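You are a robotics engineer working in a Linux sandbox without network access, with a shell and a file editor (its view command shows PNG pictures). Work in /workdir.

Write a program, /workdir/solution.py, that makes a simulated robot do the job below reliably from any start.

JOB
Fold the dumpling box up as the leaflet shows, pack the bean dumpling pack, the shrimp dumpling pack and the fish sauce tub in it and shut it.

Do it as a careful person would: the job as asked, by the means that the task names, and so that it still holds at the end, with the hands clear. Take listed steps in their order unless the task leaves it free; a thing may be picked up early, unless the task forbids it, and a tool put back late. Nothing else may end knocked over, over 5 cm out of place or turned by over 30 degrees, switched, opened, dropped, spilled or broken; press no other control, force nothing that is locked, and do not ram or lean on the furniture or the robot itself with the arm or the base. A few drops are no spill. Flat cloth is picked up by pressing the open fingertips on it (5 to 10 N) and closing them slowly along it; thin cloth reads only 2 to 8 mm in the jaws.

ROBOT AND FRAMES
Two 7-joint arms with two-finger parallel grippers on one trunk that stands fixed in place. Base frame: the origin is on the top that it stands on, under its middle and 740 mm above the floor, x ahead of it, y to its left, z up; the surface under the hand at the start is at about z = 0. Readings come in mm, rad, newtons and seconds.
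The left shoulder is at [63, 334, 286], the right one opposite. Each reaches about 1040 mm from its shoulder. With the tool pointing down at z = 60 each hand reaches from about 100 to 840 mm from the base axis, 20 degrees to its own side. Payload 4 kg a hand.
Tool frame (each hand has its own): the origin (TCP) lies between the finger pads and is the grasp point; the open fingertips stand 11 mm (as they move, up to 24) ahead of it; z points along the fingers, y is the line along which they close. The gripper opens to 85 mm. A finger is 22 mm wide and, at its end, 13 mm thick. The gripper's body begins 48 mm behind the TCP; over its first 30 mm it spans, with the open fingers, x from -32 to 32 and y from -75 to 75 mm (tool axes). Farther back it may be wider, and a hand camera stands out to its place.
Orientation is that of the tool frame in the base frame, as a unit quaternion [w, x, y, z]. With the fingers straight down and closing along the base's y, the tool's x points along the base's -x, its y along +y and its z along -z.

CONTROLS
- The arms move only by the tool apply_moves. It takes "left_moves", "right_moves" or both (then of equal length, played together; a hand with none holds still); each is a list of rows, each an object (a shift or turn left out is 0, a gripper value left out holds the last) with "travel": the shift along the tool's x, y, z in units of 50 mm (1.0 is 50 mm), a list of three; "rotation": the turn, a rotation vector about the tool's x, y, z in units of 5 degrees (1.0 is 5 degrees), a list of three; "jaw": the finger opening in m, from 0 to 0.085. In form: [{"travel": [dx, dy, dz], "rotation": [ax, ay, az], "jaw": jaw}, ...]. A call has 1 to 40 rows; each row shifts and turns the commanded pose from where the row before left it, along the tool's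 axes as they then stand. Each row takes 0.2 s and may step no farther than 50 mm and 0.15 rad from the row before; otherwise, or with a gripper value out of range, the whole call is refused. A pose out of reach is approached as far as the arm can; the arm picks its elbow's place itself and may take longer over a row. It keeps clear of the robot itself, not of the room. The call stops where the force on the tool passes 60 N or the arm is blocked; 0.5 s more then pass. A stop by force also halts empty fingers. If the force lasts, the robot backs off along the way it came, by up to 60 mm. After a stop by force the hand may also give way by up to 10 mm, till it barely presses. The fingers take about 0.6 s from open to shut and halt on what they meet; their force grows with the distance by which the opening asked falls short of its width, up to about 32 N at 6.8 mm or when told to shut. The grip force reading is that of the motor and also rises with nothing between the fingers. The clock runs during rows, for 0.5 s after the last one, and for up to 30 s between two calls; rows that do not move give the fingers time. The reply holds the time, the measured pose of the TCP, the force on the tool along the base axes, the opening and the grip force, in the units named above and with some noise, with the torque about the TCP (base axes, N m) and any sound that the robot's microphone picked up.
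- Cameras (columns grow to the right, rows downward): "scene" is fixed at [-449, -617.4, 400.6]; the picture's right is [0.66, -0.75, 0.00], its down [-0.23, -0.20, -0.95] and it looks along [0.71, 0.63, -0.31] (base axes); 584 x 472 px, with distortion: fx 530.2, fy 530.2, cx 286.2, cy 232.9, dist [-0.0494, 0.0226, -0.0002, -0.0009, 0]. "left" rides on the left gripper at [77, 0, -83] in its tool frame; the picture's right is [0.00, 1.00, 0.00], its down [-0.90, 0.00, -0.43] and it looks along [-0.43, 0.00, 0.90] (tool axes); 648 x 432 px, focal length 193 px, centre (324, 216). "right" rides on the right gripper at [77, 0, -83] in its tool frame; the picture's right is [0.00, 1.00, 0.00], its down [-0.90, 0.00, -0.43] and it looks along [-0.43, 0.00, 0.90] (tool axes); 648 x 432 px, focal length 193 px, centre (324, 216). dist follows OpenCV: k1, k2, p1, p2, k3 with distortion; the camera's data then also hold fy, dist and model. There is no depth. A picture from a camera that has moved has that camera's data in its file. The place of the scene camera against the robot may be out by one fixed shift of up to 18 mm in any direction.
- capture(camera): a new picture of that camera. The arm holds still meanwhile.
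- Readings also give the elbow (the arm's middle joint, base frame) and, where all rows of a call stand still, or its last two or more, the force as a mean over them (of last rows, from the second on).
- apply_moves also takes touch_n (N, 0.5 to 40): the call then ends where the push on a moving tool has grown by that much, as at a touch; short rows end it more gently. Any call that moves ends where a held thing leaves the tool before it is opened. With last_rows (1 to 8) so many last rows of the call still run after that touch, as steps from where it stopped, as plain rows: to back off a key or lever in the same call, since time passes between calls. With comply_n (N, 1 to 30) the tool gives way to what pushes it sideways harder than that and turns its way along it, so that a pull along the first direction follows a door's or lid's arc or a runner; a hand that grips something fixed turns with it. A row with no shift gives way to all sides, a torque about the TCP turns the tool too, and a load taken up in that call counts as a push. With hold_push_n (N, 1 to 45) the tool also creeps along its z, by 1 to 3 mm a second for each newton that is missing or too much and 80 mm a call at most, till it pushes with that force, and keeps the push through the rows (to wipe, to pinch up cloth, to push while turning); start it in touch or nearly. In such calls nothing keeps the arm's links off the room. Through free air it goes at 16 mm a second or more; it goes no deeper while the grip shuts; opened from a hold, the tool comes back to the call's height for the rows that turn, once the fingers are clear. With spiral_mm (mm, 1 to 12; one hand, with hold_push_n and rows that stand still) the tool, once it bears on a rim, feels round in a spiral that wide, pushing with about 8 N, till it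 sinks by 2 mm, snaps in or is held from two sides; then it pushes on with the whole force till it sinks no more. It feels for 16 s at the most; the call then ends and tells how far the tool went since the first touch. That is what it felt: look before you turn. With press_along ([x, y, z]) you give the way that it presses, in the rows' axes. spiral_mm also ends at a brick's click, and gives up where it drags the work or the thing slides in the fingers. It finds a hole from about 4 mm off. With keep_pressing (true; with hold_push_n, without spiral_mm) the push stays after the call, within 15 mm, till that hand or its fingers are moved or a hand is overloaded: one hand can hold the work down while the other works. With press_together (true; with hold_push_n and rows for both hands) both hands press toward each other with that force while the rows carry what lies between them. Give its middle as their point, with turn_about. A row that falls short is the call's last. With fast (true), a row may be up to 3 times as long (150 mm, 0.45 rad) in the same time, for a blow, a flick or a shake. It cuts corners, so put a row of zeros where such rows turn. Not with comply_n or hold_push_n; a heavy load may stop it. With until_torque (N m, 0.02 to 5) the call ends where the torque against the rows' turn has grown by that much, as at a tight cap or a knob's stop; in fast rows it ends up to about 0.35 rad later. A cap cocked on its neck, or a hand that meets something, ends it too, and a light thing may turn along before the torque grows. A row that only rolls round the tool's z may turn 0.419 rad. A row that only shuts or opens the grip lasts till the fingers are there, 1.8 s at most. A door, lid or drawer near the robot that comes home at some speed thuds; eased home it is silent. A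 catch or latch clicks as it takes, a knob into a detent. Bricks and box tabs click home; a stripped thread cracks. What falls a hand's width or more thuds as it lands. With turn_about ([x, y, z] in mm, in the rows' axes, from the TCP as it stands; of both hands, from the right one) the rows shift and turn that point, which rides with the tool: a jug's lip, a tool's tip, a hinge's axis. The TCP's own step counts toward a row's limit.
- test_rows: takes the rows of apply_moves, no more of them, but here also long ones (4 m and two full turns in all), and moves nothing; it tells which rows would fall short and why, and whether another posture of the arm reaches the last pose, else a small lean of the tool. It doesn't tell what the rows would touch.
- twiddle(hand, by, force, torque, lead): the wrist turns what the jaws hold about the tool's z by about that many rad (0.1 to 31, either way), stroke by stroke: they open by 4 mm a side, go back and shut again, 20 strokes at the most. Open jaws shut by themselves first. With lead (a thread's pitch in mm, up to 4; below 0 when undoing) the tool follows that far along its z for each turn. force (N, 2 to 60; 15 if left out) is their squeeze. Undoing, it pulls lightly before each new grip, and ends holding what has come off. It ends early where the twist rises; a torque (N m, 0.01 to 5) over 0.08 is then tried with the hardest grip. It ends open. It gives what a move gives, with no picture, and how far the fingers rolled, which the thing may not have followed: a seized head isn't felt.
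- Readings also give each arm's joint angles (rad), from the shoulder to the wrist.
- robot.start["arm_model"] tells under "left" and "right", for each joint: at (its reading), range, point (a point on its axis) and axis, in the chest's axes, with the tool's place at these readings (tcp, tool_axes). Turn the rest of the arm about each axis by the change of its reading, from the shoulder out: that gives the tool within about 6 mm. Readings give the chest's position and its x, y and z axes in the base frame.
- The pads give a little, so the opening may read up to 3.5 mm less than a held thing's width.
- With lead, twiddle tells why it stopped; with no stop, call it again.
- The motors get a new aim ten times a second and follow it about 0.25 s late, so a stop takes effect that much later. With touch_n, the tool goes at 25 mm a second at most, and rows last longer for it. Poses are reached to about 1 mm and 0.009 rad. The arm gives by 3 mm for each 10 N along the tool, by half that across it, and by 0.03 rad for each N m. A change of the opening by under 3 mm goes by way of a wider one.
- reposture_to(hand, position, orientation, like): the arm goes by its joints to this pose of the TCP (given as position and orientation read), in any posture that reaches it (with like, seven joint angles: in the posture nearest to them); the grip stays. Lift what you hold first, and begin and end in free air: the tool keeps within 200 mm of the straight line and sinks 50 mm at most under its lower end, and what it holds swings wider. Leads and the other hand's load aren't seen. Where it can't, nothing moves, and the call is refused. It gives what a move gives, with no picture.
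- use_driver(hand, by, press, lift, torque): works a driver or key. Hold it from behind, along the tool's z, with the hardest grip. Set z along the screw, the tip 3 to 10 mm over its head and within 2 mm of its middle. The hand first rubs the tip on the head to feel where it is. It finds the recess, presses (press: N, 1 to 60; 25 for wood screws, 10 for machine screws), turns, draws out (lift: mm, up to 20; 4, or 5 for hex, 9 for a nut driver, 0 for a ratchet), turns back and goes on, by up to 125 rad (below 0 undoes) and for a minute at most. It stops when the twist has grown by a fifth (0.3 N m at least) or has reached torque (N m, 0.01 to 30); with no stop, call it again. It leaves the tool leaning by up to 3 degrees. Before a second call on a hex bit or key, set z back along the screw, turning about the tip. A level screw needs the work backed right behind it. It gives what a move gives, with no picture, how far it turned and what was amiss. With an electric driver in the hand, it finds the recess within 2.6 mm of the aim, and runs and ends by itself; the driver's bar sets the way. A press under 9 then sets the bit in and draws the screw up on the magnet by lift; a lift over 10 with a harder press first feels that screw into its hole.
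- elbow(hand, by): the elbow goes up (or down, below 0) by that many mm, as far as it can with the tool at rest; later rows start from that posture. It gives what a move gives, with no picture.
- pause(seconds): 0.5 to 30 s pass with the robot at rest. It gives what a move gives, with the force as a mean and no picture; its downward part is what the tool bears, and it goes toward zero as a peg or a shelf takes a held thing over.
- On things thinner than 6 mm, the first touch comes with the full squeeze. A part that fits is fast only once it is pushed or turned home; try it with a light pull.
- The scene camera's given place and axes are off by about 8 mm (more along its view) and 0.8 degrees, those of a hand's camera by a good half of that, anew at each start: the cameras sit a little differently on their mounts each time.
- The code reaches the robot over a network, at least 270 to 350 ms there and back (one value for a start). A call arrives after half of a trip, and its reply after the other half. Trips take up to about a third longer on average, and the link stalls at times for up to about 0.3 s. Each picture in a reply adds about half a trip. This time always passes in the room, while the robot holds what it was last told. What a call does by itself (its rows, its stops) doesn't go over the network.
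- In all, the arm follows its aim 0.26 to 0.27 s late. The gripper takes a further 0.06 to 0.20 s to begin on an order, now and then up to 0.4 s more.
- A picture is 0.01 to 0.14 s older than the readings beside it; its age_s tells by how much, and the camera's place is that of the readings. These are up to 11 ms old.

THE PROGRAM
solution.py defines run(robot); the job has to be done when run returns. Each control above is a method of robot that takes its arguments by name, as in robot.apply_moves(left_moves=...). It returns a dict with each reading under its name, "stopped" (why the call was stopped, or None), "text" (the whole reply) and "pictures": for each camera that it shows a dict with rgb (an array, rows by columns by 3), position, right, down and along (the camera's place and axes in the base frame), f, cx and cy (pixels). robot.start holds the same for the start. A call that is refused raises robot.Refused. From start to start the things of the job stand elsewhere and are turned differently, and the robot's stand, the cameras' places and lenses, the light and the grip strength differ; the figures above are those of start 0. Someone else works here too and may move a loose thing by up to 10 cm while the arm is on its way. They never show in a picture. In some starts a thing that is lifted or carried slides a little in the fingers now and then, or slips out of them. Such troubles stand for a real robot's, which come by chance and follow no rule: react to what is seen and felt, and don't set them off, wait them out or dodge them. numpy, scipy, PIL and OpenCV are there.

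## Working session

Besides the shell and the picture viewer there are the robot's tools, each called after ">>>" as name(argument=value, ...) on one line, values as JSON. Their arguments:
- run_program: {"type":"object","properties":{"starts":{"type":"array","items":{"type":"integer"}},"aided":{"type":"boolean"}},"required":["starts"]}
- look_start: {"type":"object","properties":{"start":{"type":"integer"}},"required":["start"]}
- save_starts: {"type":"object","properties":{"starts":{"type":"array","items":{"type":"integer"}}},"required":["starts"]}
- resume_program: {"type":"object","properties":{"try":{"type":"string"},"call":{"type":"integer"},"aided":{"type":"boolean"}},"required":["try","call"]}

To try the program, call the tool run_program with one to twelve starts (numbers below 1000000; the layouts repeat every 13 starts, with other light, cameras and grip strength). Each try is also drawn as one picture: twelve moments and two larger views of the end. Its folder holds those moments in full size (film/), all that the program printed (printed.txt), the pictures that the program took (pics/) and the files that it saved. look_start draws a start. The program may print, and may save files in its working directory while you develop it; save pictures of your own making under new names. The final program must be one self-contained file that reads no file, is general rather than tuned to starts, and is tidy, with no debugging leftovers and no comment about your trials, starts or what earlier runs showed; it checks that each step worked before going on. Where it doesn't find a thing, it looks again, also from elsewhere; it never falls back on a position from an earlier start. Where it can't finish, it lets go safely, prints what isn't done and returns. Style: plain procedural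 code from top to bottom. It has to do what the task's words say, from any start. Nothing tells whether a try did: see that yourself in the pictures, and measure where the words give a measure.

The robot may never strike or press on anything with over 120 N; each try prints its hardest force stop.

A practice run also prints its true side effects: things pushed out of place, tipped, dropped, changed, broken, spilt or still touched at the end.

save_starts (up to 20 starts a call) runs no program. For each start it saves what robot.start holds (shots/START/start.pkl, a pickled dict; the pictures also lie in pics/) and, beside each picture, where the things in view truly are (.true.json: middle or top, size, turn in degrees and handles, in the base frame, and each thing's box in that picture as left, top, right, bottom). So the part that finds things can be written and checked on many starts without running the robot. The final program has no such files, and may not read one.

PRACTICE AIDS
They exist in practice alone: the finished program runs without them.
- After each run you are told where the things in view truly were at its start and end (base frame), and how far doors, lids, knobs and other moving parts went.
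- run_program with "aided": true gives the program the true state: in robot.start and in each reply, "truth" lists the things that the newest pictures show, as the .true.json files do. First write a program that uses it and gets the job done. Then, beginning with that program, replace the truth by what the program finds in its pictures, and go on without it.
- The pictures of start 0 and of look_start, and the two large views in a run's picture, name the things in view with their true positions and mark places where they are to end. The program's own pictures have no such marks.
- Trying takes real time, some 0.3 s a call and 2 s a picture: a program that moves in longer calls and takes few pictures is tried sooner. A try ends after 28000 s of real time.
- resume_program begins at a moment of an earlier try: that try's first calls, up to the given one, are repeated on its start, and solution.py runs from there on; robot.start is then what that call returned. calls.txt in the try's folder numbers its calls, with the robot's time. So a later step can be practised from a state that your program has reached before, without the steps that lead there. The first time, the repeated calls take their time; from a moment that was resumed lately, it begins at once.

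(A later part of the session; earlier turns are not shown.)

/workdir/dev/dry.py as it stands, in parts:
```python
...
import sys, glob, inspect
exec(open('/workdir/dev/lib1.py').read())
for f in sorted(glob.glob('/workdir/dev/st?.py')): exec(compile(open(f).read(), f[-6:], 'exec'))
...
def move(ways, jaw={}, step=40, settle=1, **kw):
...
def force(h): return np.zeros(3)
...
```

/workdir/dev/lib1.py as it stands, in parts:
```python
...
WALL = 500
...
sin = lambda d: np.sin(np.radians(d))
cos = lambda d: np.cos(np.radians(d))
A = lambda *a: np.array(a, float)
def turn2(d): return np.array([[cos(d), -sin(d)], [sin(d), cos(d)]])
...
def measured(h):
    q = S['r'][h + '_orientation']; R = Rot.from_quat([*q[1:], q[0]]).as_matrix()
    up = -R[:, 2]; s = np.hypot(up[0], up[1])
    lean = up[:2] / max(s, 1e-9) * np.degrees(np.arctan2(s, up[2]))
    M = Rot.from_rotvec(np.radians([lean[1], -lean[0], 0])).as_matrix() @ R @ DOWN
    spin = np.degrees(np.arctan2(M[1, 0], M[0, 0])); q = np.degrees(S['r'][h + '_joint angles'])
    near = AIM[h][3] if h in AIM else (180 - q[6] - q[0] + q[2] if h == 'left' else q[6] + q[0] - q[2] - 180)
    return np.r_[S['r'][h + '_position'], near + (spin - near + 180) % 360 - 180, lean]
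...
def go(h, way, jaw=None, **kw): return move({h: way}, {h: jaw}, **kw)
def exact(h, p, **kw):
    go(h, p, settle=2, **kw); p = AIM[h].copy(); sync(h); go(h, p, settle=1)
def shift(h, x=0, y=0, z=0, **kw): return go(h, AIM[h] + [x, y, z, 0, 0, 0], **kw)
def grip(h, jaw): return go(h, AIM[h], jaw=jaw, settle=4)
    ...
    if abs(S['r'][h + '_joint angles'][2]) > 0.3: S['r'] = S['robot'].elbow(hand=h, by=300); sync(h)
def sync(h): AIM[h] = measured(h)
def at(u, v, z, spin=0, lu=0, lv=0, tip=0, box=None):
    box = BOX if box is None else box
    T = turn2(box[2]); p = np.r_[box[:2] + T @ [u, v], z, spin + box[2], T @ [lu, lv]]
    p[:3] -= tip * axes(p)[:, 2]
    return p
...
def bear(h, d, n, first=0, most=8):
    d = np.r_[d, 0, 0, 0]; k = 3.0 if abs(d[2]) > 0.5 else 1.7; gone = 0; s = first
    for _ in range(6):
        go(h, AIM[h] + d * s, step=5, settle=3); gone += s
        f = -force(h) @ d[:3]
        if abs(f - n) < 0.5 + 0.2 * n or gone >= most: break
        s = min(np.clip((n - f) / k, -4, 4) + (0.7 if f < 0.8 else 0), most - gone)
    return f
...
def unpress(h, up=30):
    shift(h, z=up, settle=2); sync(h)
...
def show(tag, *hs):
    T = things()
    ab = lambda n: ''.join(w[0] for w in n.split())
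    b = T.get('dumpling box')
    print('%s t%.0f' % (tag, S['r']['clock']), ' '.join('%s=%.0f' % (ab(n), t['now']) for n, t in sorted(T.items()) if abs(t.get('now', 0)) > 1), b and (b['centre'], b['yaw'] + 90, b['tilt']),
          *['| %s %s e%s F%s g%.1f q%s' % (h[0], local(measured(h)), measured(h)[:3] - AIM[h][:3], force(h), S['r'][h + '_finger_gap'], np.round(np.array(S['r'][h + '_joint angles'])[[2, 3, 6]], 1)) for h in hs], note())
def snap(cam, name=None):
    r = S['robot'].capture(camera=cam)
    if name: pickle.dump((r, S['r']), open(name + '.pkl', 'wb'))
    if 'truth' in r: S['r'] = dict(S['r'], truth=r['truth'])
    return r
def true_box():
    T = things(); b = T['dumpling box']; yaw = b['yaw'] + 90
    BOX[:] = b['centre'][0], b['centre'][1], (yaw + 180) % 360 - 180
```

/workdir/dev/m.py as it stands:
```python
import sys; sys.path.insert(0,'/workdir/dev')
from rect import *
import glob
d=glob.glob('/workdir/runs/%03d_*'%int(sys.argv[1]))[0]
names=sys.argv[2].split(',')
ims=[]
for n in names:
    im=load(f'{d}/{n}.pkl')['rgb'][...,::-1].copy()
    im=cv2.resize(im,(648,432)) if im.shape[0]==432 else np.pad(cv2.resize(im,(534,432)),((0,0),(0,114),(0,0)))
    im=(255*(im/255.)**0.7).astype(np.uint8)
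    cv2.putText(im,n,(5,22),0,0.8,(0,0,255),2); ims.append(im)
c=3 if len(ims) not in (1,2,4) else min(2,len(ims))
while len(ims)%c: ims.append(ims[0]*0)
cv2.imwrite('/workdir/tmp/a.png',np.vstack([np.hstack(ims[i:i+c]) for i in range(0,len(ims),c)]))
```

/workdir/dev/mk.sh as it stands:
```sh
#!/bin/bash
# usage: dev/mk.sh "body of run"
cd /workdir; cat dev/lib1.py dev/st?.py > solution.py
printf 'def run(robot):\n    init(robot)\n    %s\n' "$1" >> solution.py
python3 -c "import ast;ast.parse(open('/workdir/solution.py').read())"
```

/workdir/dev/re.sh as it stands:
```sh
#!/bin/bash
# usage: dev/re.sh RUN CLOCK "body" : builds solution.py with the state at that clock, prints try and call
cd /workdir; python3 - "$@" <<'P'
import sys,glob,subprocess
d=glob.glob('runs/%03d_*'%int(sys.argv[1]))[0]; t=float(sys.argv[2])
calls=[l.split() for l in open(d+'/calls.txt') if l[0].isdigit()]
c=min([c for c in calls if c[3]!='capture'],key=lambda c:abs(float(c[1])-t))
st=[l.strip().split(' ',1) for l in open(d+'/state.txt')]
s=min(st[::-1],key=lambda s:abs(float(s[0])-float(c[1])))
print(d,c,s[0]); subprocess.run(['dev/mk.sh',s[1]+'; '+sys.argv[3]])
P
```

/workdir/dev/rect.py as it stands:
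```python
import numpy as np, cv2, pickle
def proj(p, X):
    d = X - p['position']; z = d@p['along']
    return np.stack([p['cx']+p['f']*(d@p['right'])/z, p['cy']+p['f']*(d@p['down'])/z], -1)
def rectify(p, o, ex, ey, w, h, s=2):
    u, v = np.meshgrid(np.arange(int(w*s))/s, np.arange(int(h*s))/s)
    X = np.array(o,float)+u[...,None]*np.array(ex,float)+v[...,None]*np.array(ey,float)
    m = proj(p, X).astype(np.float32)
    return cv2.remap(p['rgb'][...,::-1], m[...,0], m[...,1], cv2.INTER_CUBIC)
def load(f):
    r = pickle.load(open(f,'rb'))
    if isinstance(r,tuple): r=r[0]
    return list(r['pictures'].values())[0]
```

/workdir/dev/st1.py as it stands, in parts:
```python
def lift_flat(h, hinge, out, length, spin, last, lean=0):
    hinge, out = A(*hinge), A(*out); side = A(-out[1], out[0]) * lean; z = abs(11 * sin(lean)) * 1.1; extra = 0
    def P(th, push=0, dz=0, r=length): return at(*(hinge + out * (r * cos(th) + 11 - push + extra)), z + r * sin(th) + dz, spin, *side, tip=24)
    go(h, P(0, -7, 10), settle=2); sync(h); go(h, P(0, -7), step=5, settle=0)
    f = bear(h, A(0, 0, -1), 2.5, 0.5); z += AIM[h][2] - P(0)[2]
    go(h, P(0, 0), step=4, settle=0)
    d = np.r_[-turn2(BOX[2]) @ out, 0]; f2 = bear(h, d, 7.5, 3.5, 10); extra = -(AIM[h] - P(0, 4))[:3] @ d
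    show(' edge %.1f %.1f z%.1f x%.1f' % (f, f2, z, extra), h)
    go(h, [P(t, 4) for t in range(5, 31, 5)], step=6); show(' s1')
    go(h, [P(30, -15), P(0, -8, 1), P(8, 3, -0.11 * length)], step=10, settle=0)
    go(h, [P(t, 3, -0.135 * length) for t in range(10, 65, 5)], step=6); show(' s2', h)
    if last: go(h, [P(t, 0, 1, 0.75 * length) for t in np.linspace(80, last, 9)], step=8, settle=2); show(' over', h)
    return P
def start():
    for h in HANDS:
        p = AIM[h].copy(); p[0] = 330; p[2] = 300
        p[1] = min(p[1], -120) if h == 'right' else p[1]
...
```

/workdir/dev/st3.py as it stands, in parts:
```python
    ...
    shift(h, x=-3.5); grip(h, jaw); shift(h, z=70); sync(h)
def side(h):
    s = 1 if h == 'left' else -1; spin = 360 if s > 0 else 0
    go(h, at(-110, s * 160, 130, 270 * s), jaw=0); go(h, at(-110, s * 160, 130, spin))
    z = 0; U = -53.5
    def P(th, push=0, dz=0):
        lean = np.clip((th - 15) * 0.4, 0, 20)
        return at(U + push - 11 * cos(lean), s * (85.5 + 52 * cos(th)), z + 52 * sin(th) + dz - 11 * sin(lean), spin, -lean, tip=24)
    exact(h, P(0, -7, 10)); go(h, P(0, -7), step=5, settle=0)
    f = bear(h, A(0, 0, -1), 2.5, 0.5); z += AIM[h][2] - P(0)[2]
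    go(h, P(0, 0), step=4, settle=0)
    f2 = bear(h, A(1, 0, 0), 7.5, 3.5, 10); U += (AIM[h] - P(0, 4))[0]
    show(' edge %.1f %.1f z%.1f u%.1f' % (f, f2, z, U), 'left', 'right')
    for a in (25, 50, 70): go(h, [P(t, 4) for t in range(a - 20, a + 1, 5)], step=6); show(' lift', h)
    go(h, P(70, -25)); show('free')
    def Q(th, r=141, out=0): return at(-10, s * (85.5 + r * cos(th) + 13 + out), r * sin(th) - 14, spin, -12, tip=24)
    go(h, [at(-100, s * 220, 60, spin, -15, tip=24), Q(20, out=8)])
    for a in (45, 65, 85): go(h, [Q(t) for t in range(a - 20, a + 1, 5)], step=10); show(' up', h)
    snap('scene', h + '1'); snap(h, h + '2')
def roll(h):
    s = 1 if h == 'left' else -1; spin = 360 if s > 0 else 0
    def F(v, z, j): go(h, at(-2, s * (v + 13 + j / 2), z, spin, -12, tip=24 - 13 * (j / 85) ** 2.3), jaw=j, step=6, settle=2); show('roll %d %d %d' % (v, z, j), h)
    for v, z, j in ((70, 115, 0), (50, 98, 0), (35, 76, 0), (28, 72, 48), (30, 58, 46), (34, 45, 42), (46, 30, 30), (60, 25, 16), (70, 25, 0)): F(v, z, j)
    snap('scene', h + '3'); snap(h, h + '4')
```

View /workdir/tmp/a.png

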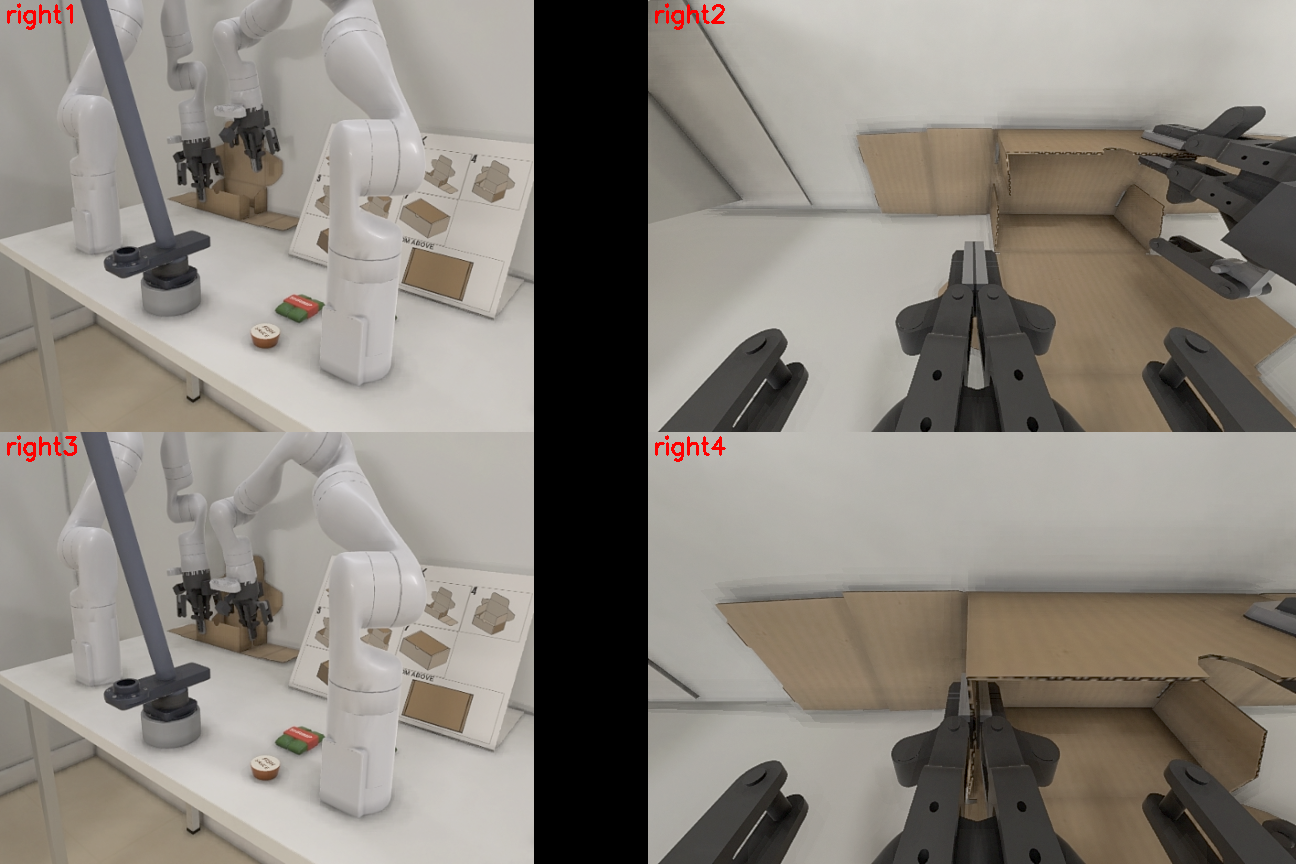

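```bash
cd /workdir && python3 - <<'E'
s=open('dev/lib1.py').read()
s=s.replace("def sync(h): AIM[h] = measured(h)","def sync(h): pass")
s=s.replace("go(h, p, settle=2, **kw); p = AIM[h].copy(); sync(h); go(h, p, settle=1)","go(h, p, settle=2, **kw)")
open('dev/lib1.py','w').write(s)
s=open('dev/st3.py').read()
i=s.index("def side"); j=s.index("def roll")
s=s[:i]+'''def side(h):
    s = 1 if h == 'left' else -1; spin = 360 if s > 0 else 0
    go(h, at(-100, s * 160, 130, 270 * s), jaw=0); go(h, at(-100, s * 160, 130, spin))
    z = 0; U = -53.5
    def P(th, push=0, dz=0): return at(U + push - 11, s * (85.5 + 62 * cos(th) - 13), z + 62 * sin(th) + dz, spin, tip=24)
    go(h, P(0, -7, 10), settle=2); go(h, P(0, -7), step=5, settle=0)
    f = bear(h, A(0, 0, -1), 2.5, 0.5); z += AIM[h][2] - P(0)[2]
    go(h, P(0, 0), step=4, settle=0)
    f2 = bear(h, A(1, 0, 0), 7.5, 3.5, 10); U += (AIM[h] - P(0, 4))[0]
    show(' edge %.1f %.1f z%.1f u%.1f' % (f, f2, z, U), 'left', 'right')
    for a in (25, 45): go(h, [P(t, 4) for t in range(a - 20, a + 1, 5)], step=6); show(' lift', h)
    go(h, P(45, -25)); show('free')
    def Q(th, d, lean):
        return at(-51.5 + d - 11 * cos(lean), s * (85.5 + 105 * cos(th) + 13 + 2), 105 * sin(th) - 15 * cos(th) + 1 - 11 * sin(lean), spin, -lean, tip=24)
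    go(h, [Q(25, -25, 25), Q(14, -10, 25)], settle=2); show('under', h)
    for a in (20, 35, 50, 70, 88):
        go(h, Q(a, np.interp(a, [20, 50, 88], [5, 10, 25]), np.interp(a, [30, 88], [25, 18])), step=8); show(' up', h)
    snap('scene', h + '1'); snap(h, h + '2')
'''+s[j:].replace("((70, 115, 0), (50, 98, 0)","((78, 106, 0), (55, 96, 0)").replace("spin, -12,","spin, -18,").replace("at(-2,","at(3,")
open('dev/st3.py','w').write(s)
s=open('dev/st2.py').read()
s=s.replace("Y=300","Y=345")
open('dev/st2.py','w').write(s)
E
python3 dev/dry.py "BOX[:]=185,136,5; phase1(); print(); phase2(); home(); BOX[0]=446; front_ear('right'); let_go('left'); front_ear('left'); let_go('right'); side('right'); roll('right'); let_go('right');  front_ear('right'); let_go('left'); side('left'); roll('left')" | tail -n +9
```

```text
['st2.py:7'] {'l-near': 10}
['st2.py:16'] {'l-near': 1}
['st2.py:16'] {'l-near': -1}
['st2.py:19'] {'r-col': 6}
['st2.py:25'] {'r-wall': 8}
['st2.py:27'] {'r-wall': 8}
['st3.py:5'] {'r-wall': 11}
['st3.py:24'] {'l-near': 7}
```

```bash
cd /workdir && cat > dev/st2.py <<'E'

def holder(b):
    lean = np.clip(np.degrees(np.arcsin((WALL - 66 - b[0] + 53.5) / 367)), 0, 30) - 8 * np.clip((b[0] - WALL + 150) / 96, 0, 1)
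    return at(-54 + 56 * sin(lean), 45, 1 + 56 * cos(lean), 270, lean, 0, box=b)
def phase2(Y=290):
    true_box()
    go('left', [at(90, 110, 130, 180, 15), at(30, 65, 150, 270, 26)], jaw=85)
    go('right', [at(90, -70, 120, -180, 15), at(106, -80, 76, -180, 20)], jaw=30)
    go('right', at(91, -82.5, 32, -180, 22), settle=2); grip('right', 0); show('ear', 'right'); true_box()
    go('left', at(-20, 45, 105, 270, 30)); go('left', at(-47, 45, 52, 270, 30), settle=2)
    go('left', holder(BOX), jaw=0, settle=5); show('pinch', 'left'); true_box()
    b0 = BOX.copy(); L, R = [], []
    for a in np.linspace(4, 69, 15):
        b = A(min(WALL - 62 - 235 * cos(a), b0[0] + 4 * a), b0[1] + (Y - b0[1]) * np.clip((a - 15) / 50, 0, 1), b0[2] * max(0, 1 - a / 40))
        q = turn2(a) @ A(37.5, 31) + [53.5, 1]
        R.append(at(q[0], -82.5, q[1], -180, 22 - a, box=b)); L.append(holder(b))
    move({'left': L, 'right': R}, step=10); BOX[:] = b; show('carry', 'left', 'right')
    grip('right', 25)
    go('right', [at(q[0] - 35, -85, q[1] + 60, -180, -40), at(-50, -110, 140, -180, -15)]); show('away', 'right')
def home(Y=345):
    go('right', [at(-40, -90, 140, -270, -15, -10), at(0, -50, 90, -270, -15, -10)], jaw=0)
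    go('right', at(8, -40, 16, -270, -15, -10, tip=24), settle=2)
    go('right', at(8, -40, 6, -270, -15, -10, tip=24), step=5); bear('right', A(0, 0, -1), 3, 1); show('base', 'left', 'right')
    bs = np.linspace(BOX, A(WALL - 53.5 - 5, Y, 0), 6)[1:]
    move({'left': [holder(b) for b in bs], 'right': [AIM['right'] + np.r_[(b - BOX)[:2], 0, 0, 0, 0] for b in bs]}, step=10, settle=2); BOX[:] = bs[-1]; show('near', 'left', 'right')
    bear('left', A(1, 0, 0), 8, 3, 16); show('home', 'left', 'right')
    unpress('right', 90); show('home', 'left'); true_box()
E
python3 dev/dry.py "BOX[:]=185,136,5; phase1(); print(); phase2(); home(); BOX[0]=446; front_ear('right'); let_go('left'); front_ear('left'); let_go('right'); side('right'); roll('right'); let_go('right');  front_ear('right'); let_go('left'); side('left'); roll('left')" | tail -n +9
dev/mk.sh "start(); drag(A(185,136,5)); phase1(); phase2(); home(); front_ear('right'); let_go('left'); front_ear('left'); let_go('right'); show('held','left'); true_box(); snap('right','a'); side('right'); roll('right')"
```

```text
['st2.py:10'] {'l-near': 10}
['st2.py:17'] {'l-wall': 12}
['st2.py:25'] {'r-wall': 8}
['st2.py:27'] {'r-wall': 8}
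['st3.py:5'] {'r-wall': 11}
['st3.py:24'] {'l-near': 7}
```

>>> run_program(starts=[0], aided=true)

```text
start 0: the program ran to its end; ended at 264 s after 117 calls; force stops 0; side effects: order box front is still touched; order box right front ear is still touched; picture: runs/025_start0/film.png
truly, at the start (base frame, mm): dumpling box middle [168.0, 161.0, 1.0], turned -90.0 degrees; bean dumpling pack middle [183.0, -280.0, 9.0], turned 75.0 degrees; dumpling box inside top [172.0, 161.0, 2.0], turned -90.0 degrees; shrimp dumpling pack middle [122.0, -185.0, 9.0], turned 179.0 degrees; fish sauce tub middle [15.0, -201.0, 9.0], turned -102.0 degrees; dumpling box right lid wing middle [342.0, 58.0, 1.0], turned to 0.0 degrees (shut 90.0, open 0.0); leaflet middle [394.0, -228.0, 133.0], turned -89.0 degrees; dumpling box right back ear middle [254.0, 54.0, 1.0], turned to 0.0 degrees (shut 90.0, open 0.0); dumpling box lid middle [341.0, 161.0, 1.0], turned to -0.0 degrees (shut 90.0, open 0.0); dumpling box tuck flap middle [425.0, 162.0, 1.0], turned to -0.0 degrees (shut 90.0, open 0.0); dumpling box back wall middle [255.0, 161.0, 1.0], turned to -0.0 degrees (shut 90.0, open 0.0); dumpling box right outer wall middle [168.0, 41.0, 1.0], turned to -0.0 degrees (shut 90.0, open 0.0); dumpling box right wall top middle [168.0, 4.0, 1.0], turned to 0.0 degrees (shut 90.0, open 0.0); dumpling box right inner wall middle [168.0, -31.0, 1.0], turned to 0.0 degrees (shut 90.0, open 0.0); dumpling box left lid wing middle [342.0, 264.0, 1.0], turned to 0.0 degrees (shut 90.0, open 0.0); dumpling box left back ear middle [253.0, 268.0, 1.0], turned to 0.0 degrees (shut 90.0, open 0.0)
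truly, at the end (base frame, mm): dumpling box middle [446.0, 355.0, 10.0], turned -90.0 degrees; bean dumpling pack middle [183.0, -280.0, 9.0], turned 75.0 degrees; dumpling box inside top [450.0, 355.0, 11.0], turned -90.0 degrees; shrimp dumpling pack middle [122.0, -185.0, 9.0], turned 179.0 degrees; fish sauce tub middle [15.0, -201.0, 9.0], turned -102.0 degrees; dumpling box right front ear middle [401.0, 249.0, 34.0], turned to 15.9 degrees (shut 90.0, open 0.0); dumpling box front wall middle [395.0, 355.0, 35.0], turned to 101.0 degrees (shut 90.0, open 0.0); dumpling box left front ear middle [394.0, 462.0, 33.0], turned to -0.6 degrees (shut 90.0, open 0.0); dumpling box left back ear middle [475.0, 438.0, 49.0], turned to 92.1 degrees (shut 90.0, open 0.0); dumpling box right outer wall middle [446.0, 235.0, 10.0], turned to -1.5 degrees (shut 90.0, open 0.0); dumpling box left outer wall middle [446.0, 475.0, 9.0], turned to 0.6 degrees (shut 90.0, open 0.0); dumpling box right wall top middle [446.0, 199.0, 9.0], turned to 0.7 degrees (shut 90.0, open 0.0); dumpling box right back ear middle [475.0, 272.0, 50.0], turned to 90.2 degrees (shut 90.0, open 0.0); dumpling box back wall middle [499.0, 355.0, 52.0], turned to 81.5 degrees (shut 90.0, open 0.0); dumpling box left wall top middle [446.0, 512.0, 9.0], turned to -0.0 degrees (shut 90.0, open 0.0); dumpling box right inner wall middle [446.0, 163.0, 9.0], turned to 0.6 degrees (shut 90.0, open 0.0)
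truly, parts that move: dumpling box right lid wing turns from 90 (shut) to 0 (open) degrees: 0 at the start, 0 to 0.2 on the way, 0.2 at the end; dumpling box right back ear turns from 90 (shut) to 0 (open) degrees: 0 at the start, 0 to 172 on the way, 90.2 at the end; dumpling box lid turns from 90 (shut) to 0 (open) degrees: -0 at the start, -0 to 6.2 on the way, 0.8 at the end; dumpling box tuck flap turns from 90 (shut) to 0 (open) degrees: -0 at the start, -0 to 1.2 on the way, 1.2 at the end; dumpling box back wall turns from 90 (shut) to 0 (open) degrees: -0 at the start, -0 to 83.3 on the way, 81.5 at the end; dumpling box right outer wall turns from 90 (shut) to 0 (open) degrees: -0 at the start, -1.5 to 0.1 on the way, -1.5 at the end; dumpling box right wall top turns from 90 (shut) to 0 (open) degrees: 0 at the start, 0 to 0.7 on the way, 0.7 at the end; dumpling box right inner wall turns from 90 (shut) to 0 (open) degrees: 0 at the start, 0 to 0.6 on the way, 0.6 at the end
186.0, 139.0, 1.0], 3.0, 0) | r [  74.2 -110.6  113. ] e[ 0.5 -0.8  0.8] F[-0.5  0.1 -0.6] g0.0 q[ 0.5  2.  -2.7] 
 edge 1.8 7.3 z2.2 x4.2 t181 rbe=92 ([186.0, 139.0, 1.0], 3.0, 0) | l [ 84.5 143.5  25.1] e[0.3 1.  0.4] F[1.2 7.3 0.5] g0.0 q[ 0.1  2.3 -1.5] 
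 s1 t183 rbe=92 ([186.0, 139.0, 1.0], 3.0, 0) 
 s2 t189 lbe=54 rbe=92 ([186.0, 139.0, 1.0], 3.0, 0) | l [ 84.4 122.5  63.9] e[0.1 3.  4.1] F[ 2.7 10.6 13.5] g0.0 q[ 0.2  2.3 -1.6] 
 over t192 fw=75 lbe=172 rbe=92 ([186.0, 139.0, 1.0], 3.0, 0) | l [84.1 63.3 28.9] e[-0.1  0.8  3.2] F[-0.8  3.5 13.3] g0.0 q[ 0.1  2.2 -1.7] 
lear t195 fw=75 lbe=92 rbe=92 ([186.0, 139.0, 1.0], 3.0, 0) | l [ 85.1 113.4 112.9] e[ 0.8 -0.1  0.2] F[-0.1  0.2  0. ] g0.0 q[ 0.2  2.2 -1.7] 
ear t211 lbe=92 rbe=90 ([187.0, 138.0, 1.0], 3.0, 0) | r [ 92.6 -84.   33.2] e[ 1.7 -1.4  1.2] F[-0.1  0.1  0.2] g2.0 q[-0.3  1.6 -0.8] 
pinch t216 fw=120 lbe=92 rbe=90 ([186.0, 138.0, 1.0], 3.0, 0) | l [-25.7  45.3  50.1] e[0.3 0.3 0.6] F[ 0.3 -0.3  0.7] g2.0 q[-0.   2.4 -1.7] 
carry t223 bw=68 fw=111 lbe=92 rbe=90 ([354.0, 291.0, 1.0], 0.0, 0) | l [-33.   45.6  53.8] e[0.9 0.6 0.5] F[ 2.  -1.3  1.2] g2.0 q[ 0.2  2.1 -1.4] | r [ 38.7 -82.4  48.4] e[0.7 0.1 1.3] F[-2.   0.4  4.1] g2.0 q[ 0.6  1.5 -1.8] 
away t228 bw=62 fw=112 lbe=92 l=6 rbe=90 ([353.0, 291.0, 1.0], 0.0, 0) | r [ -50.5 -110.5  140.4] e[-0.5 -0.5  0.4] F[-0.4  0.7  0.7] g24.9 q[ 0.2  1.4 -1.3] 
base t244 bw=60 fw=113 lbe=92 l=6 rbe=90 ([348.0, 289.0, 2.0], -2.0, 1) | l [-36.8  45.7  53.6] e[-2.9  0.7  0.3] F[-6.2  0.3  1.9] g2.6 q[ 0.2  2.1 -1.4] | r [  9.2 -45.1  36.7] e[ 7.4 -1.   2.5] F[ 7.2 -0.   3.9] g0.1 q[ 0.5  1.4 -2.5] 
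near t248 bw=78 fw=96 lbe=92 l=5 rbe=90 ([439.0, 346.0, 7.0], 0.0, 6) | l [-55.5  46.   57.6] e[-1.1  1.   0.6] F[-1.2 -0.5  0.7] g2.0 q[ 0.1  2.2 -1.2] | r [  4.2 -44.6  35. ] e[ 2.4 -0.5  0.8] F[0.4 0.2 0.8] g0.1 q[ 0.5  1.  -2.5] 
home t254 bw=83 fw=98 lbe=92 l=1 rbe=90 ([446.0, 345.0, 7.0], 0.0, 7) | l [-47.9  45.3  57.5] e[-4.7  0.3  0.5] F[-6.4  0.9  2. ] g2.0 q[ 0.1  2.2 -1.2] | r [  3.9 -44.4  35. ] e[ 2.1 -0.3  0.8] F[0.1 0.1 0.5] g0.1 q[ 0.5  1.  -2.5] 
home t256 bw=82 fw=98 lbe=92 rbe=90 tf=1 ([446.0, 345.0, 8.0], 0.0, 8) | l [-47.6  45.3  57.5] e[-4.4  0.3  0.5] F[-6.8  0.8  2.1] g2.0 q[ 0.1  2.2 -1.2] 
STOP {'right': array([ 391.5,  288. ,   52. , -270. ,   -1.5,   -8. ])} stopped in row 12 (right hand): the arm was blocked; the commanded pose is now the measured one ['stopped in row 12 (right hand): the arm was blocked; the commanded pos']
```

```bash
cd /workdir && cut -c1-220 runs/025_*/printed.txt | head -15; ls runs/025_start0/film; python3 dev/m.py 25 stop
```

```text
start t20  ([168.0, 161.0, 1.0], 0.0, 0) | l [350.3 329.9 260.1] e[ 0.3 -0.1  0.1] F[0.2 0.  0. ] g85.2 q[-0.1  2.   0. ] | r [ 260.  -100.4  279.7] e[ 0.  -0.4 -0.3] F[ 0.1  0.  -0.3] g85.6 q[-0.3  1.9 -0.9] 
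drag t32  ([183.0, 142.0, 1.0], 2.0, 0) | r [109.8 -19.6  12.7] e[0.7 0.1 1.3] F[-0.5  0.9  2.9] g85.6 q[-0.3  1.6 -1.3] 
drag t40  ([185.0, 141.0, 1.0], 3.0, 0) | r [92.1 -1.5 12.8] e[0.2 0.1 0.8] F[0.3 0.8 2.3] g85.6 q[-0.3  1.6 -1.3] 
drag t47  ([185.0, 140.0, 1.0], 3.0, 0) | r [89.5 -1.6 12.7] e[-0.1 -0.6  0.7] F[-0.3  0.8  2.4] g85.6 q[-0.3  1.6 -1.3] 
drag t56  ([185.0, 140.0, 1.0], 3.0, 0) | r [88.8 -0.4 12.7] e[-0.9  0.5  1.2] F[-0.1 -0.1  4.4] g85.6 q[-0.3  1.6 -1.3] 
 edge 2.6 7.4 z-1.3 x-1.4 t91  ([185.0, 139.0, 1.0], 3.0, 0) | r [-131.9    0.    23.5] e[-4.8 -0.2  0.9] F[-7.4 -1.1  2.5] g29.7 q[0.  1.8 1.6] 
 s1 t93 fw=30 ([186.0, 139.0, 1.0], 3.0, 0) 
 s2 t99 fw=64 ([186.0, 139.0, 1.0], 3.0, 0) | r [-94.1   0.5  73.7] e[-0.   0.5  1.3] F[-2.8 -1.9  1.1] g29.7 q[0.  1.8 1.7] 
 over t102 fw=145 lfe=-14 rfe=-14 ([186.0, 139.0, 1.0], 3.0, 0) | r [-22.3  -0.1  54. ] e[-1.5 -0.2  1.8] F[-3.2 -1.7  5.9] g29.7 q[0.  1.7 1.9] 
front t106 fw=75 ([186.0, 139.0, 1.0], 3.0, 0) | r [-78.9  -0.2 130.4] e[-0.8 -0.2 -0.2] F[0.8 0.9 0.1] g29.7 q[0.  1.7 1.7] 
 edge 2.1 6.5 z1.0 x0.5 t142  ([186.0, 139.0, 1.0], 3.0, 0) | r [  73.9 -142.5   24.9] e[ 0.3 -3.7  0.7] F[ 0.7 -6.4  3. ] g0.0 q[ 0.4  2.2 -2.7] 
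 s1 t145 rbe=28 ([186.0, 139.0, 1.0], 3.0, 0) 
 s2 t150 rbe=66 ([186.0, 139.0, 1.0], 3.0, 0) | r [  73.7 -114.4   58.7] e[-0.1  1.4 -0.6] F[-0.5 -0.6 -0.1] g0.0 q[ 0.5  2.1 -2.7] 
 over t154 fw=75 rbe=172 ([186.0, 139.0, 1.0], 3.0, 0) | r [ 74.8 -58.5  30.1] e[1.  0.4 4.9] F[-1.1 -3.6  8.9] g0.0 q[ 0.4  1.9 -2.7] 
rear t157 rbe=92 ([186.0, 139.0, 1.0], 3.0, 0) | r [  74.2 -110.6  113. ] e[ 0.5 -0.8  0.8] F[-0.5  0.1 -0.6] g0.0 q[ 0.5  2.  -2.7] 
00_0s.png
01_23s.png
02_41s.png
03_54s.png
04_76s.png
05_93s.png
06_126s.png
07_150s.png
08_177s.png
09_203s.png
10_242s.png
11_264s.png
```

View /workdir/tmp/a.png

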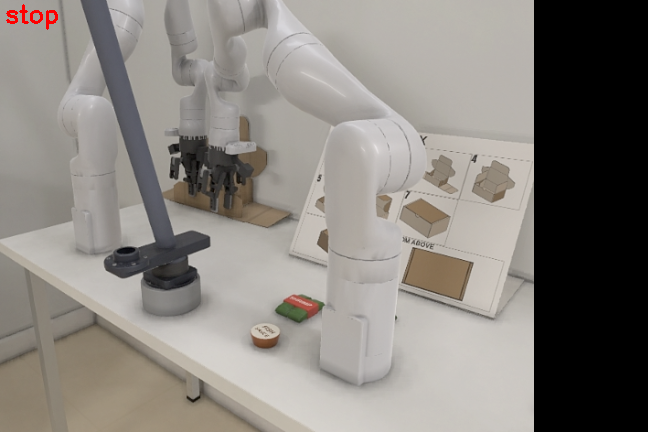

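```bash
cd /workdir && python3 - <<'E'
s=open('dev/st2.py').read()
i=s.index("def holder"); j=s.index("def phase2")
s=s[:i]+'''def holder(b):
    lean = np.interp(WALL - b[0], [150, 290], [-1.5, 30])
    return at(-54 + 56 * sin(lean), 45, 1 + 56 * cos(lean), 270, lean, 10, box=b)
'''+s[j:]
s=s.replace("Y=290","Y=315").replace("at(-20, 45, 105, 270, 30)","at(-20, 53, 105, 270, 30, 10)").replace("at(-47, 45, 52, 270, 30)","at(-47, 45, 52, 270, 30, 10)")
s=s.replace("at(q[0] - 35, -85, q[1] + 60, -180, -40)","at(q[0] - 25, -85, q[1] + 60, -180, -35, -5)")
s=s.replace("    bear('left', A(1, 0, 0), 8, 3, 16)","    bear('right', A(0, 0, -1), 4, 0); bear('left', A(1, 0, 0), 8, 3, 16)")
open('dev/st2.py','w').write(s)
s=open('dev/st1.py').read()
i=s.index("    go(h, P(0, -7, 10)"); j=s.index("    go(h, [P(30, -15)")
s=s[:i]+'''    d = np.r_[-turn2(BOX[2]) @ out, 0]
    for attempt in range(3):
        go(h, P(0, -7, 10), settle=2); go(h, P(0, -7), step=5, settle=0)
        f = bear(h, A(0, 0, -1), 2.5, 0.5); z += AIM[h][2] - P(0)[2]
        go(h, P(0, 0), step=4, settle=0)
        f2 = bear(h, d, 7.5, 3.5, 10); extra -= (measured(h) - P(0, 0))[:3] @ d
        show(' edge %.1f %.1f z%.1f x%.1f' % (f, f2, z, extra), h)
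        go(h, [P(t, 4.5) for t in range(0, 31, 5)], step=6, settle=3); show(' s1', h)
        if -force(h) @ d > 3: break
'''+s[j:]
open('dev/st1.py','w').write(s)
E
python3 dev/dry.py "BOX[:]=185,136,5; phase2(); home(); BOX[0]=446; front_ear('right'); let_go('left'); front_ear('left'); let_go('right'); side('right'); roll('right'); let_go('right');  front_ear('right'); let_go('left'); side('left'); roll('left')" 
dev/re.sh 25 157 "unpress('left', 70); true_box(); go('left', [at(95, 150, 100, 270, 20), at(90, 150, 60, 270, 20)]); go('right', at(85, -35, 100, -270, 0, -8)); press('right', at(85, -30, 3, -270, 0, -8, tip=24)); P = lift_flat('left', (76, 83.3), (0, 1), 48, 270, 180, -20); go('left', [P(t, 0, 4, 36) for t in (160, 135, 110, 90)] + [P(90, -15, 40)], step=15); unpress('right', 90); phase2(); home(); front_ear('right'); let_go('left'); front_ear('left'); let_go('right'); show('held','left'); true_box(); snap('right','a'); side('right'); roll('right')"
```

```text
['st2.py:10'] {'l-near': -18}
['st2.py:11'] {'l-near': -13}
['st2.py:17'] {'l-near': -3}
['st2.py:25'] {'l-near': 1, 'r-wall': 8}
['st2.py:26'] {'r-wall': 8}
['st2.py:27'] {'r-wall': 8}
['st3.py:5'] {'r-wall': 11}
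['st3.py:24'] {'l-near': 7}
runs/025_start0 ['69', '156.8', 's', 'apply_moves'] 156.8
```

```bash
cd /workdir && python3 - <<'E'
s=open('dev/st2.py').read()
s=s.replace("[150, 290], [-1.5, 30]","[60, 150, 290], [-1.5, 4, 30]").replace("270, lean, 10, box=b","270, lean, 0, box=b").replace("at(-20, 53, 105, 270, 30, 10)","at(-20, 45, 105, 270, 30)").replace("at(-47, 45, 52, 270, 30, 10)","at(-47, 45, 52, 270, 30)").replace("at(8, -40","at(10, -40")
open('dev/st2.py','w').write(s)
E
python3 dev/dry.py "BOX[:]=185,136,5; phase2(); home()" 
dev/re.sh 25 157 "unpress('left', 70); true_box(); go('left', [at(95, 150, 100, 270, 20), at(90, 150, 60, 270, 20)]); go('right', at(85, -35, 100, -270, 0, -8)); press('right', at(85, -30, 3, -270, 0, -8, tip=24)); P = lift_flat('left', (76, 83.3), (0, 1), 48, 270, 180, -20); go('left', [P(t, 0, 4, 36) for t in (160, 135, 110, 90)] + [P(90, -15, 40)], step=15); unpress('right', 90); phase2(); home(); front_ear('right'); let_go('left'); front_ear('left'); let_go('right'); show('held','left'); true_box(); snap('right','a'); side('right'); roll('right')"
```

```text
['st2.py:10'] {'l-near': 10}
['st2.py:25'] {'r-wall': 6}
['st2.py:26'] {'r-wall': 6}
['st2.py:27'] {'r-wall': 6}
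runs/025_start0 ['69', '156.8', 's', 'apply_moves'] 156.8
```

>>> resume_program(try="runs/025_start0", call=69, aided=true)

```text
start 0: the program ran to its end; ended at 341 s after 92 calls; force stops 0; side effects: order box front is still touched; order box right front ear is still touched; order box left front ear is still touched; order box right back ear is still touched; picture: runs/026_start0/film.png
truly, at the start (base frame, mm): dumpling box middle [168.0, 161.0, 1.0], turned -90.0 degrees; bean dumpling pack middle [183.0, -280.0, 9.0], turned 75.0 degrees; dumpling box inside top [172.0, 161.0, 2.0], turned -90.0 degrees; shrimp dumpling pack middle [122.0, -185.0, 9.0], turned 179.0 degrees; fish sauce tub middle [15.0, -201.0, 9.0], turned -102.0 degrees; dumpling box right lid wing middle [342.0, 58.0, 1.0], turned to 0.0 degrees (shut 90.0, open 0.0); leaflet middle [394.0, -228.0, 133.0], turned -89.0 degrees; dumpling box right back ear middle [254.0, 54.0, 1.0], turned to 0.0 degrees (shut 90.0, open 0.0); dumpling box lid middle [341.0, 161.0, 1.0], turned to -0.0 degrees (shut 90.0, open 0.0); dumpling box tuck flap middle [425.0, 162.0, 1.0], turned to -0.0 degrees (shut 90.0, open 0.0); dumpling box back wall middle [255.0, 161.0, 1.0], turned to -0.0 degrees (shut 90.0, open 0.0); dumpling box right outer wall middle [168.0, 41.0, 1.0], turned to -0.0 degrees (shut 90.0, open 0.0); dumpling box right wall top middle [168.0, 4.0, 1.0], turned to 0.0 degrees (shut 90.0, open 0.0); dumpling box right inner wall middle [168.0, -31.0, 1.0], turned to 0.0 degrees (shut 90.0, open 0.0); dumpling box left lid wing middle [342.0, 264.0, 1.0], turned to 0.0 degrees (shut 90.0, open 0.0); dumpling box left back ear middle [253.0, 268.0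, 1.0], turned to 0.0 degrees (shut 90.0, open 0.0)
truly, at the end (base frame, mm): dumpling box middle [445.0, 345.0, 1.0], turned -90.0 degrees; bean dumpling pack middle [183.0, -280.0, 9.0], turned 75.0 degrees; dumpling box inside top [449.0, 345.0, 2.0], turned -90.0 degrees; shrimp dumpling pack middle [122.0, -185.0, 9.0], turned 179.0 degrees; fish sauce tub middle [15.0, -201.0, 9.0], turned -102.0 degrees; dumpling box right front ear middle [415.0, 261.0, 34.0], turned to 90.0 degrees (shut 90.0, open 0.0); dumpling box right back ear middle [475.0, 261.0, 34.0], turned to 90.0 degrees (shut 90.0, open 0.0); dumpling box right outer wall middle [445.0, 225.0, 5.0], turned to 6.5 degrees (shut 90.0, open 0.0); dumpling box front wall middle [392.0, 345.0, 35.0], turned to 90.1 degrees (shut 90.0, open 0.0); dumpling box right wall top middle [445.0, 189.0, 10.0], turned to 0.0 degrees (shut 90.0, open 0.0); dumpling box left back ear middle [475.0, 427.0, 34.0], turned to 92.3 degrees (shut 90.0, open 0.0); dumpling box left outer wall middle [446.0, 465.0, 1.0], turned to 0.1 degrees (shut 90.0, open 0.0); dumpling box right lid wing middle [498.0, 242.0, 123.0], turned to 0.2 degrees (shut 90.0, open 0.0); dumpling box back wall middle [499.0, 345.0, 36.0], turned to 89.7 degrees (shut 90.0, open 0.0); dumpling box right inner wall middle [445.0, 153.0, 14.0], turned to -0.0 degrees (shut 90.0, open 0.0); dumpling box left wall top middle [446.0, 501.0, 1.0], turned to -0.0 degrees (shut 90.0, open 0.0)
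truly, parts that move: dumpling box right lid wing turns from 90 (shut) to 0 (open) degrees: 0 at the start, 0 to 0.3 on the way, 0.2 at the end; dumpling box right back ear turns from 90 (shut) to 0 (open) degrees: 0 at the start, 0 to 172 on the way, 90 at the end; dumpling box lid turns from 90 (shut) to 0 (open) degrees: -0 at the start, -0 to 7 on the way, 0.7 at the end; dumpling box tuck flap turns from 90 (shut) to 0 (open) degrees: -0 at the start, -0 to 1.2 on the way, 1.1 at the end; dumpling box back wall turns from 90 (shut) to 0 (open) degrees: -0 at the start, -0 to 90.1 on the way, 89.7 at the end; dumpling box right outer wall turns from 90 (shut) to 0 (open) degrees: -0 at the start, -0 to 19.9 on the way, 6.5 at the end; dumpling box right wall top turns from 90 (shut) to 0 (open) degrees: 0 at the start, 0 to 0 on the way, 0 at the end; dumpling box right inner wall turns from 90 (shut) to 0 (open) degrees: 0 at the start, 0 to 0 on the way, -0 at the end
0], 0.0, 0) | r [ -80.  -204.1   27.5] e[ 1.6 -1.7 -1.4] F[ 0.1 -0.2 -0.3] g0.0 q[-0.4  1.7  1.1] 
 up t313 bw=90 fw=90 lbe=92 lfe=172 rfe=104 row=6 ([445.0, 345.0, 1.0], 0.0, 0) | r [ -65.1 -199.2   39.3] e[ 1.5 -0.  -0.6] F[ 0.1 -0.6 -1. ] g0.0 q[-0.4  1.6  1.1] 
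 up t315 bw=90 fw=90 lbe=92 lfe=172 rfe=104 row=6 ([445.0, 345.0, 1.0], 0.0, 0) | r [ -61.6 -186.2   67. ] e[2.3 0.3 0.7] F[-0.5  0.4  0.1] g0.0 q[-0.4  1.5  1.2] 
 up t317 bw=90 fw=90 lbe=92 lfe=172 rfe=104 row=6 ([445.0, 345.0, 1.0], 0.0, 0) | r [ -59.5 -167.1   89.6] e[ 1.4  0.9 -0.1] F[-0.1 -0.4 -0.1] g0.0 q[-0.5  1.4  1.3] 
 up t319 bw=90 fw=90 lbe=92 lfe=172 rbe=90 rfe=104 row=6 ([445.0, 345.0, 1.0], 0.0, 0) | r [ -51.3 -135.4  114.1] e[0.9 1.  0.8] F[1.  0.  0.2] g0.0 q[-0.5  1.3  1.5] 
 up t321 bw=90 fw=90 lbe=92 lfe=172 rbe=90 rfe=104 row=6 ([445.0, 345.0, 1.0], 0.0, 0) | r [ -43.2 -104.7  123.9] e[ 1.2 -0.5 -0.9] F[0.3 0.  0.7] g0.0 q[-0.5  1.1  1.6] 
roll 78 106 0 t325 bw=90 fw=90 lbe=92 rbe=90 rfe=104 row=6 tf=1 ([445.0, 345.0, 1.0], 0.0, 0) | r [ -3.5 -92.1 128.3] e[ 0.9 -1.1 -0.5] F[ 0.2  0.  -0.1] g0.0 q[-0.5  0.9  1.7] 
roll 55 96 0 t327 bw=90 fw=90 lbe=92 rbe=90 rfe=104 row=6 tf=1 ([445.0, 345.0, 1.0], 0.0, 0) | r [ -3.2 -68.  118.5] e[ 1.2  0.  -0.3] F[-0.2  0.  -0.4] g0.0 q[-0.5  0.8  1.7] 
roll 35 76 0 t330 bw=90 fw=90 lbe=92 rbe=90 rfe=104 row=6 tf=1 ([445.0, 345.0, 1.0], 0.0, 0) | r [ -4.6 -47.9  98.1] e[-0.2  0.1 -0.7] F[0.3 0.3 0.1] g0.0 q[-0.5  0.6  1.8] 
roll 28 72 48 t332 bw=90 fw=90 lbe=92 rbe=90 rfe=104 row=6 ([445.0, 345.0, 1.0], 0.0, 0) | r [ -2.4 -64.6  90.8] e[ 0.9  0.4 -0.7] F[ 0.1 -0.2  0.1] g47.8 q[-0.5  0.8  1.7] 
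roll 30 58 46 t334 bw=90 fw=90 lbe=92 rbe=90 rfe=104 row=6 ([445.0, 345.0, 1.0], 0.0, 0) | r [ -3.2 -65.5  77.8] e[ 0.2  0.5 -0. ] F[-0.1  0.4 -0.1] g45.7 q[-0.5  0.8  1.7] 
roll 34 45 42 t335 bw=90 fw=90 lbe=92 rbe=90 rfe=104 row=6 ([445.0, 345.0, 1.0], 0.0, 0) | r [ -2.4 -67.9  65.6] e[1.2 0.1 0.2] F[ 0.2 -0.1  0.1] g41.7 q[-0.5  0.8  1.7] 
roll 46 30 30 t337 bw=90 fw=90 lbe=92 rbe=90 rfe=103 row=6 ([445.0, 345.0, 1.0], 0.0, 0) | r [ -2.5 -73.8  51.4] e[ 1.6  0.2 -0.3] F[-0.  0. -0.] g29.9 q[-0.5  0.9  1.7] 
roll 60 25 16 t339 bw=90 fw=90 lbe=92 rbe=91 rfe=100 row=6 ([445.0, 345.0, 1.0], 0.0, 0) | r [ -2.9 -80.8  46.9] e[ 1.4  0.2 -0.7] F[-0.1 -0.1 -0. ] g15.7 q[-0.5  0.9  1.6] 
roll 70 25 0 t340 bw=90 fw=90 lbe=92 rbe=90 rfe=90 row=6 ([445.0, 345.0, 1.0], 0.0, 0) | r [ -4.4 -82.7  47.6] e[ 0.   0.3 -0.2] F[-1.  -0.1 -0. ] g2.0 q[-0.5  0.9  1.6]
```

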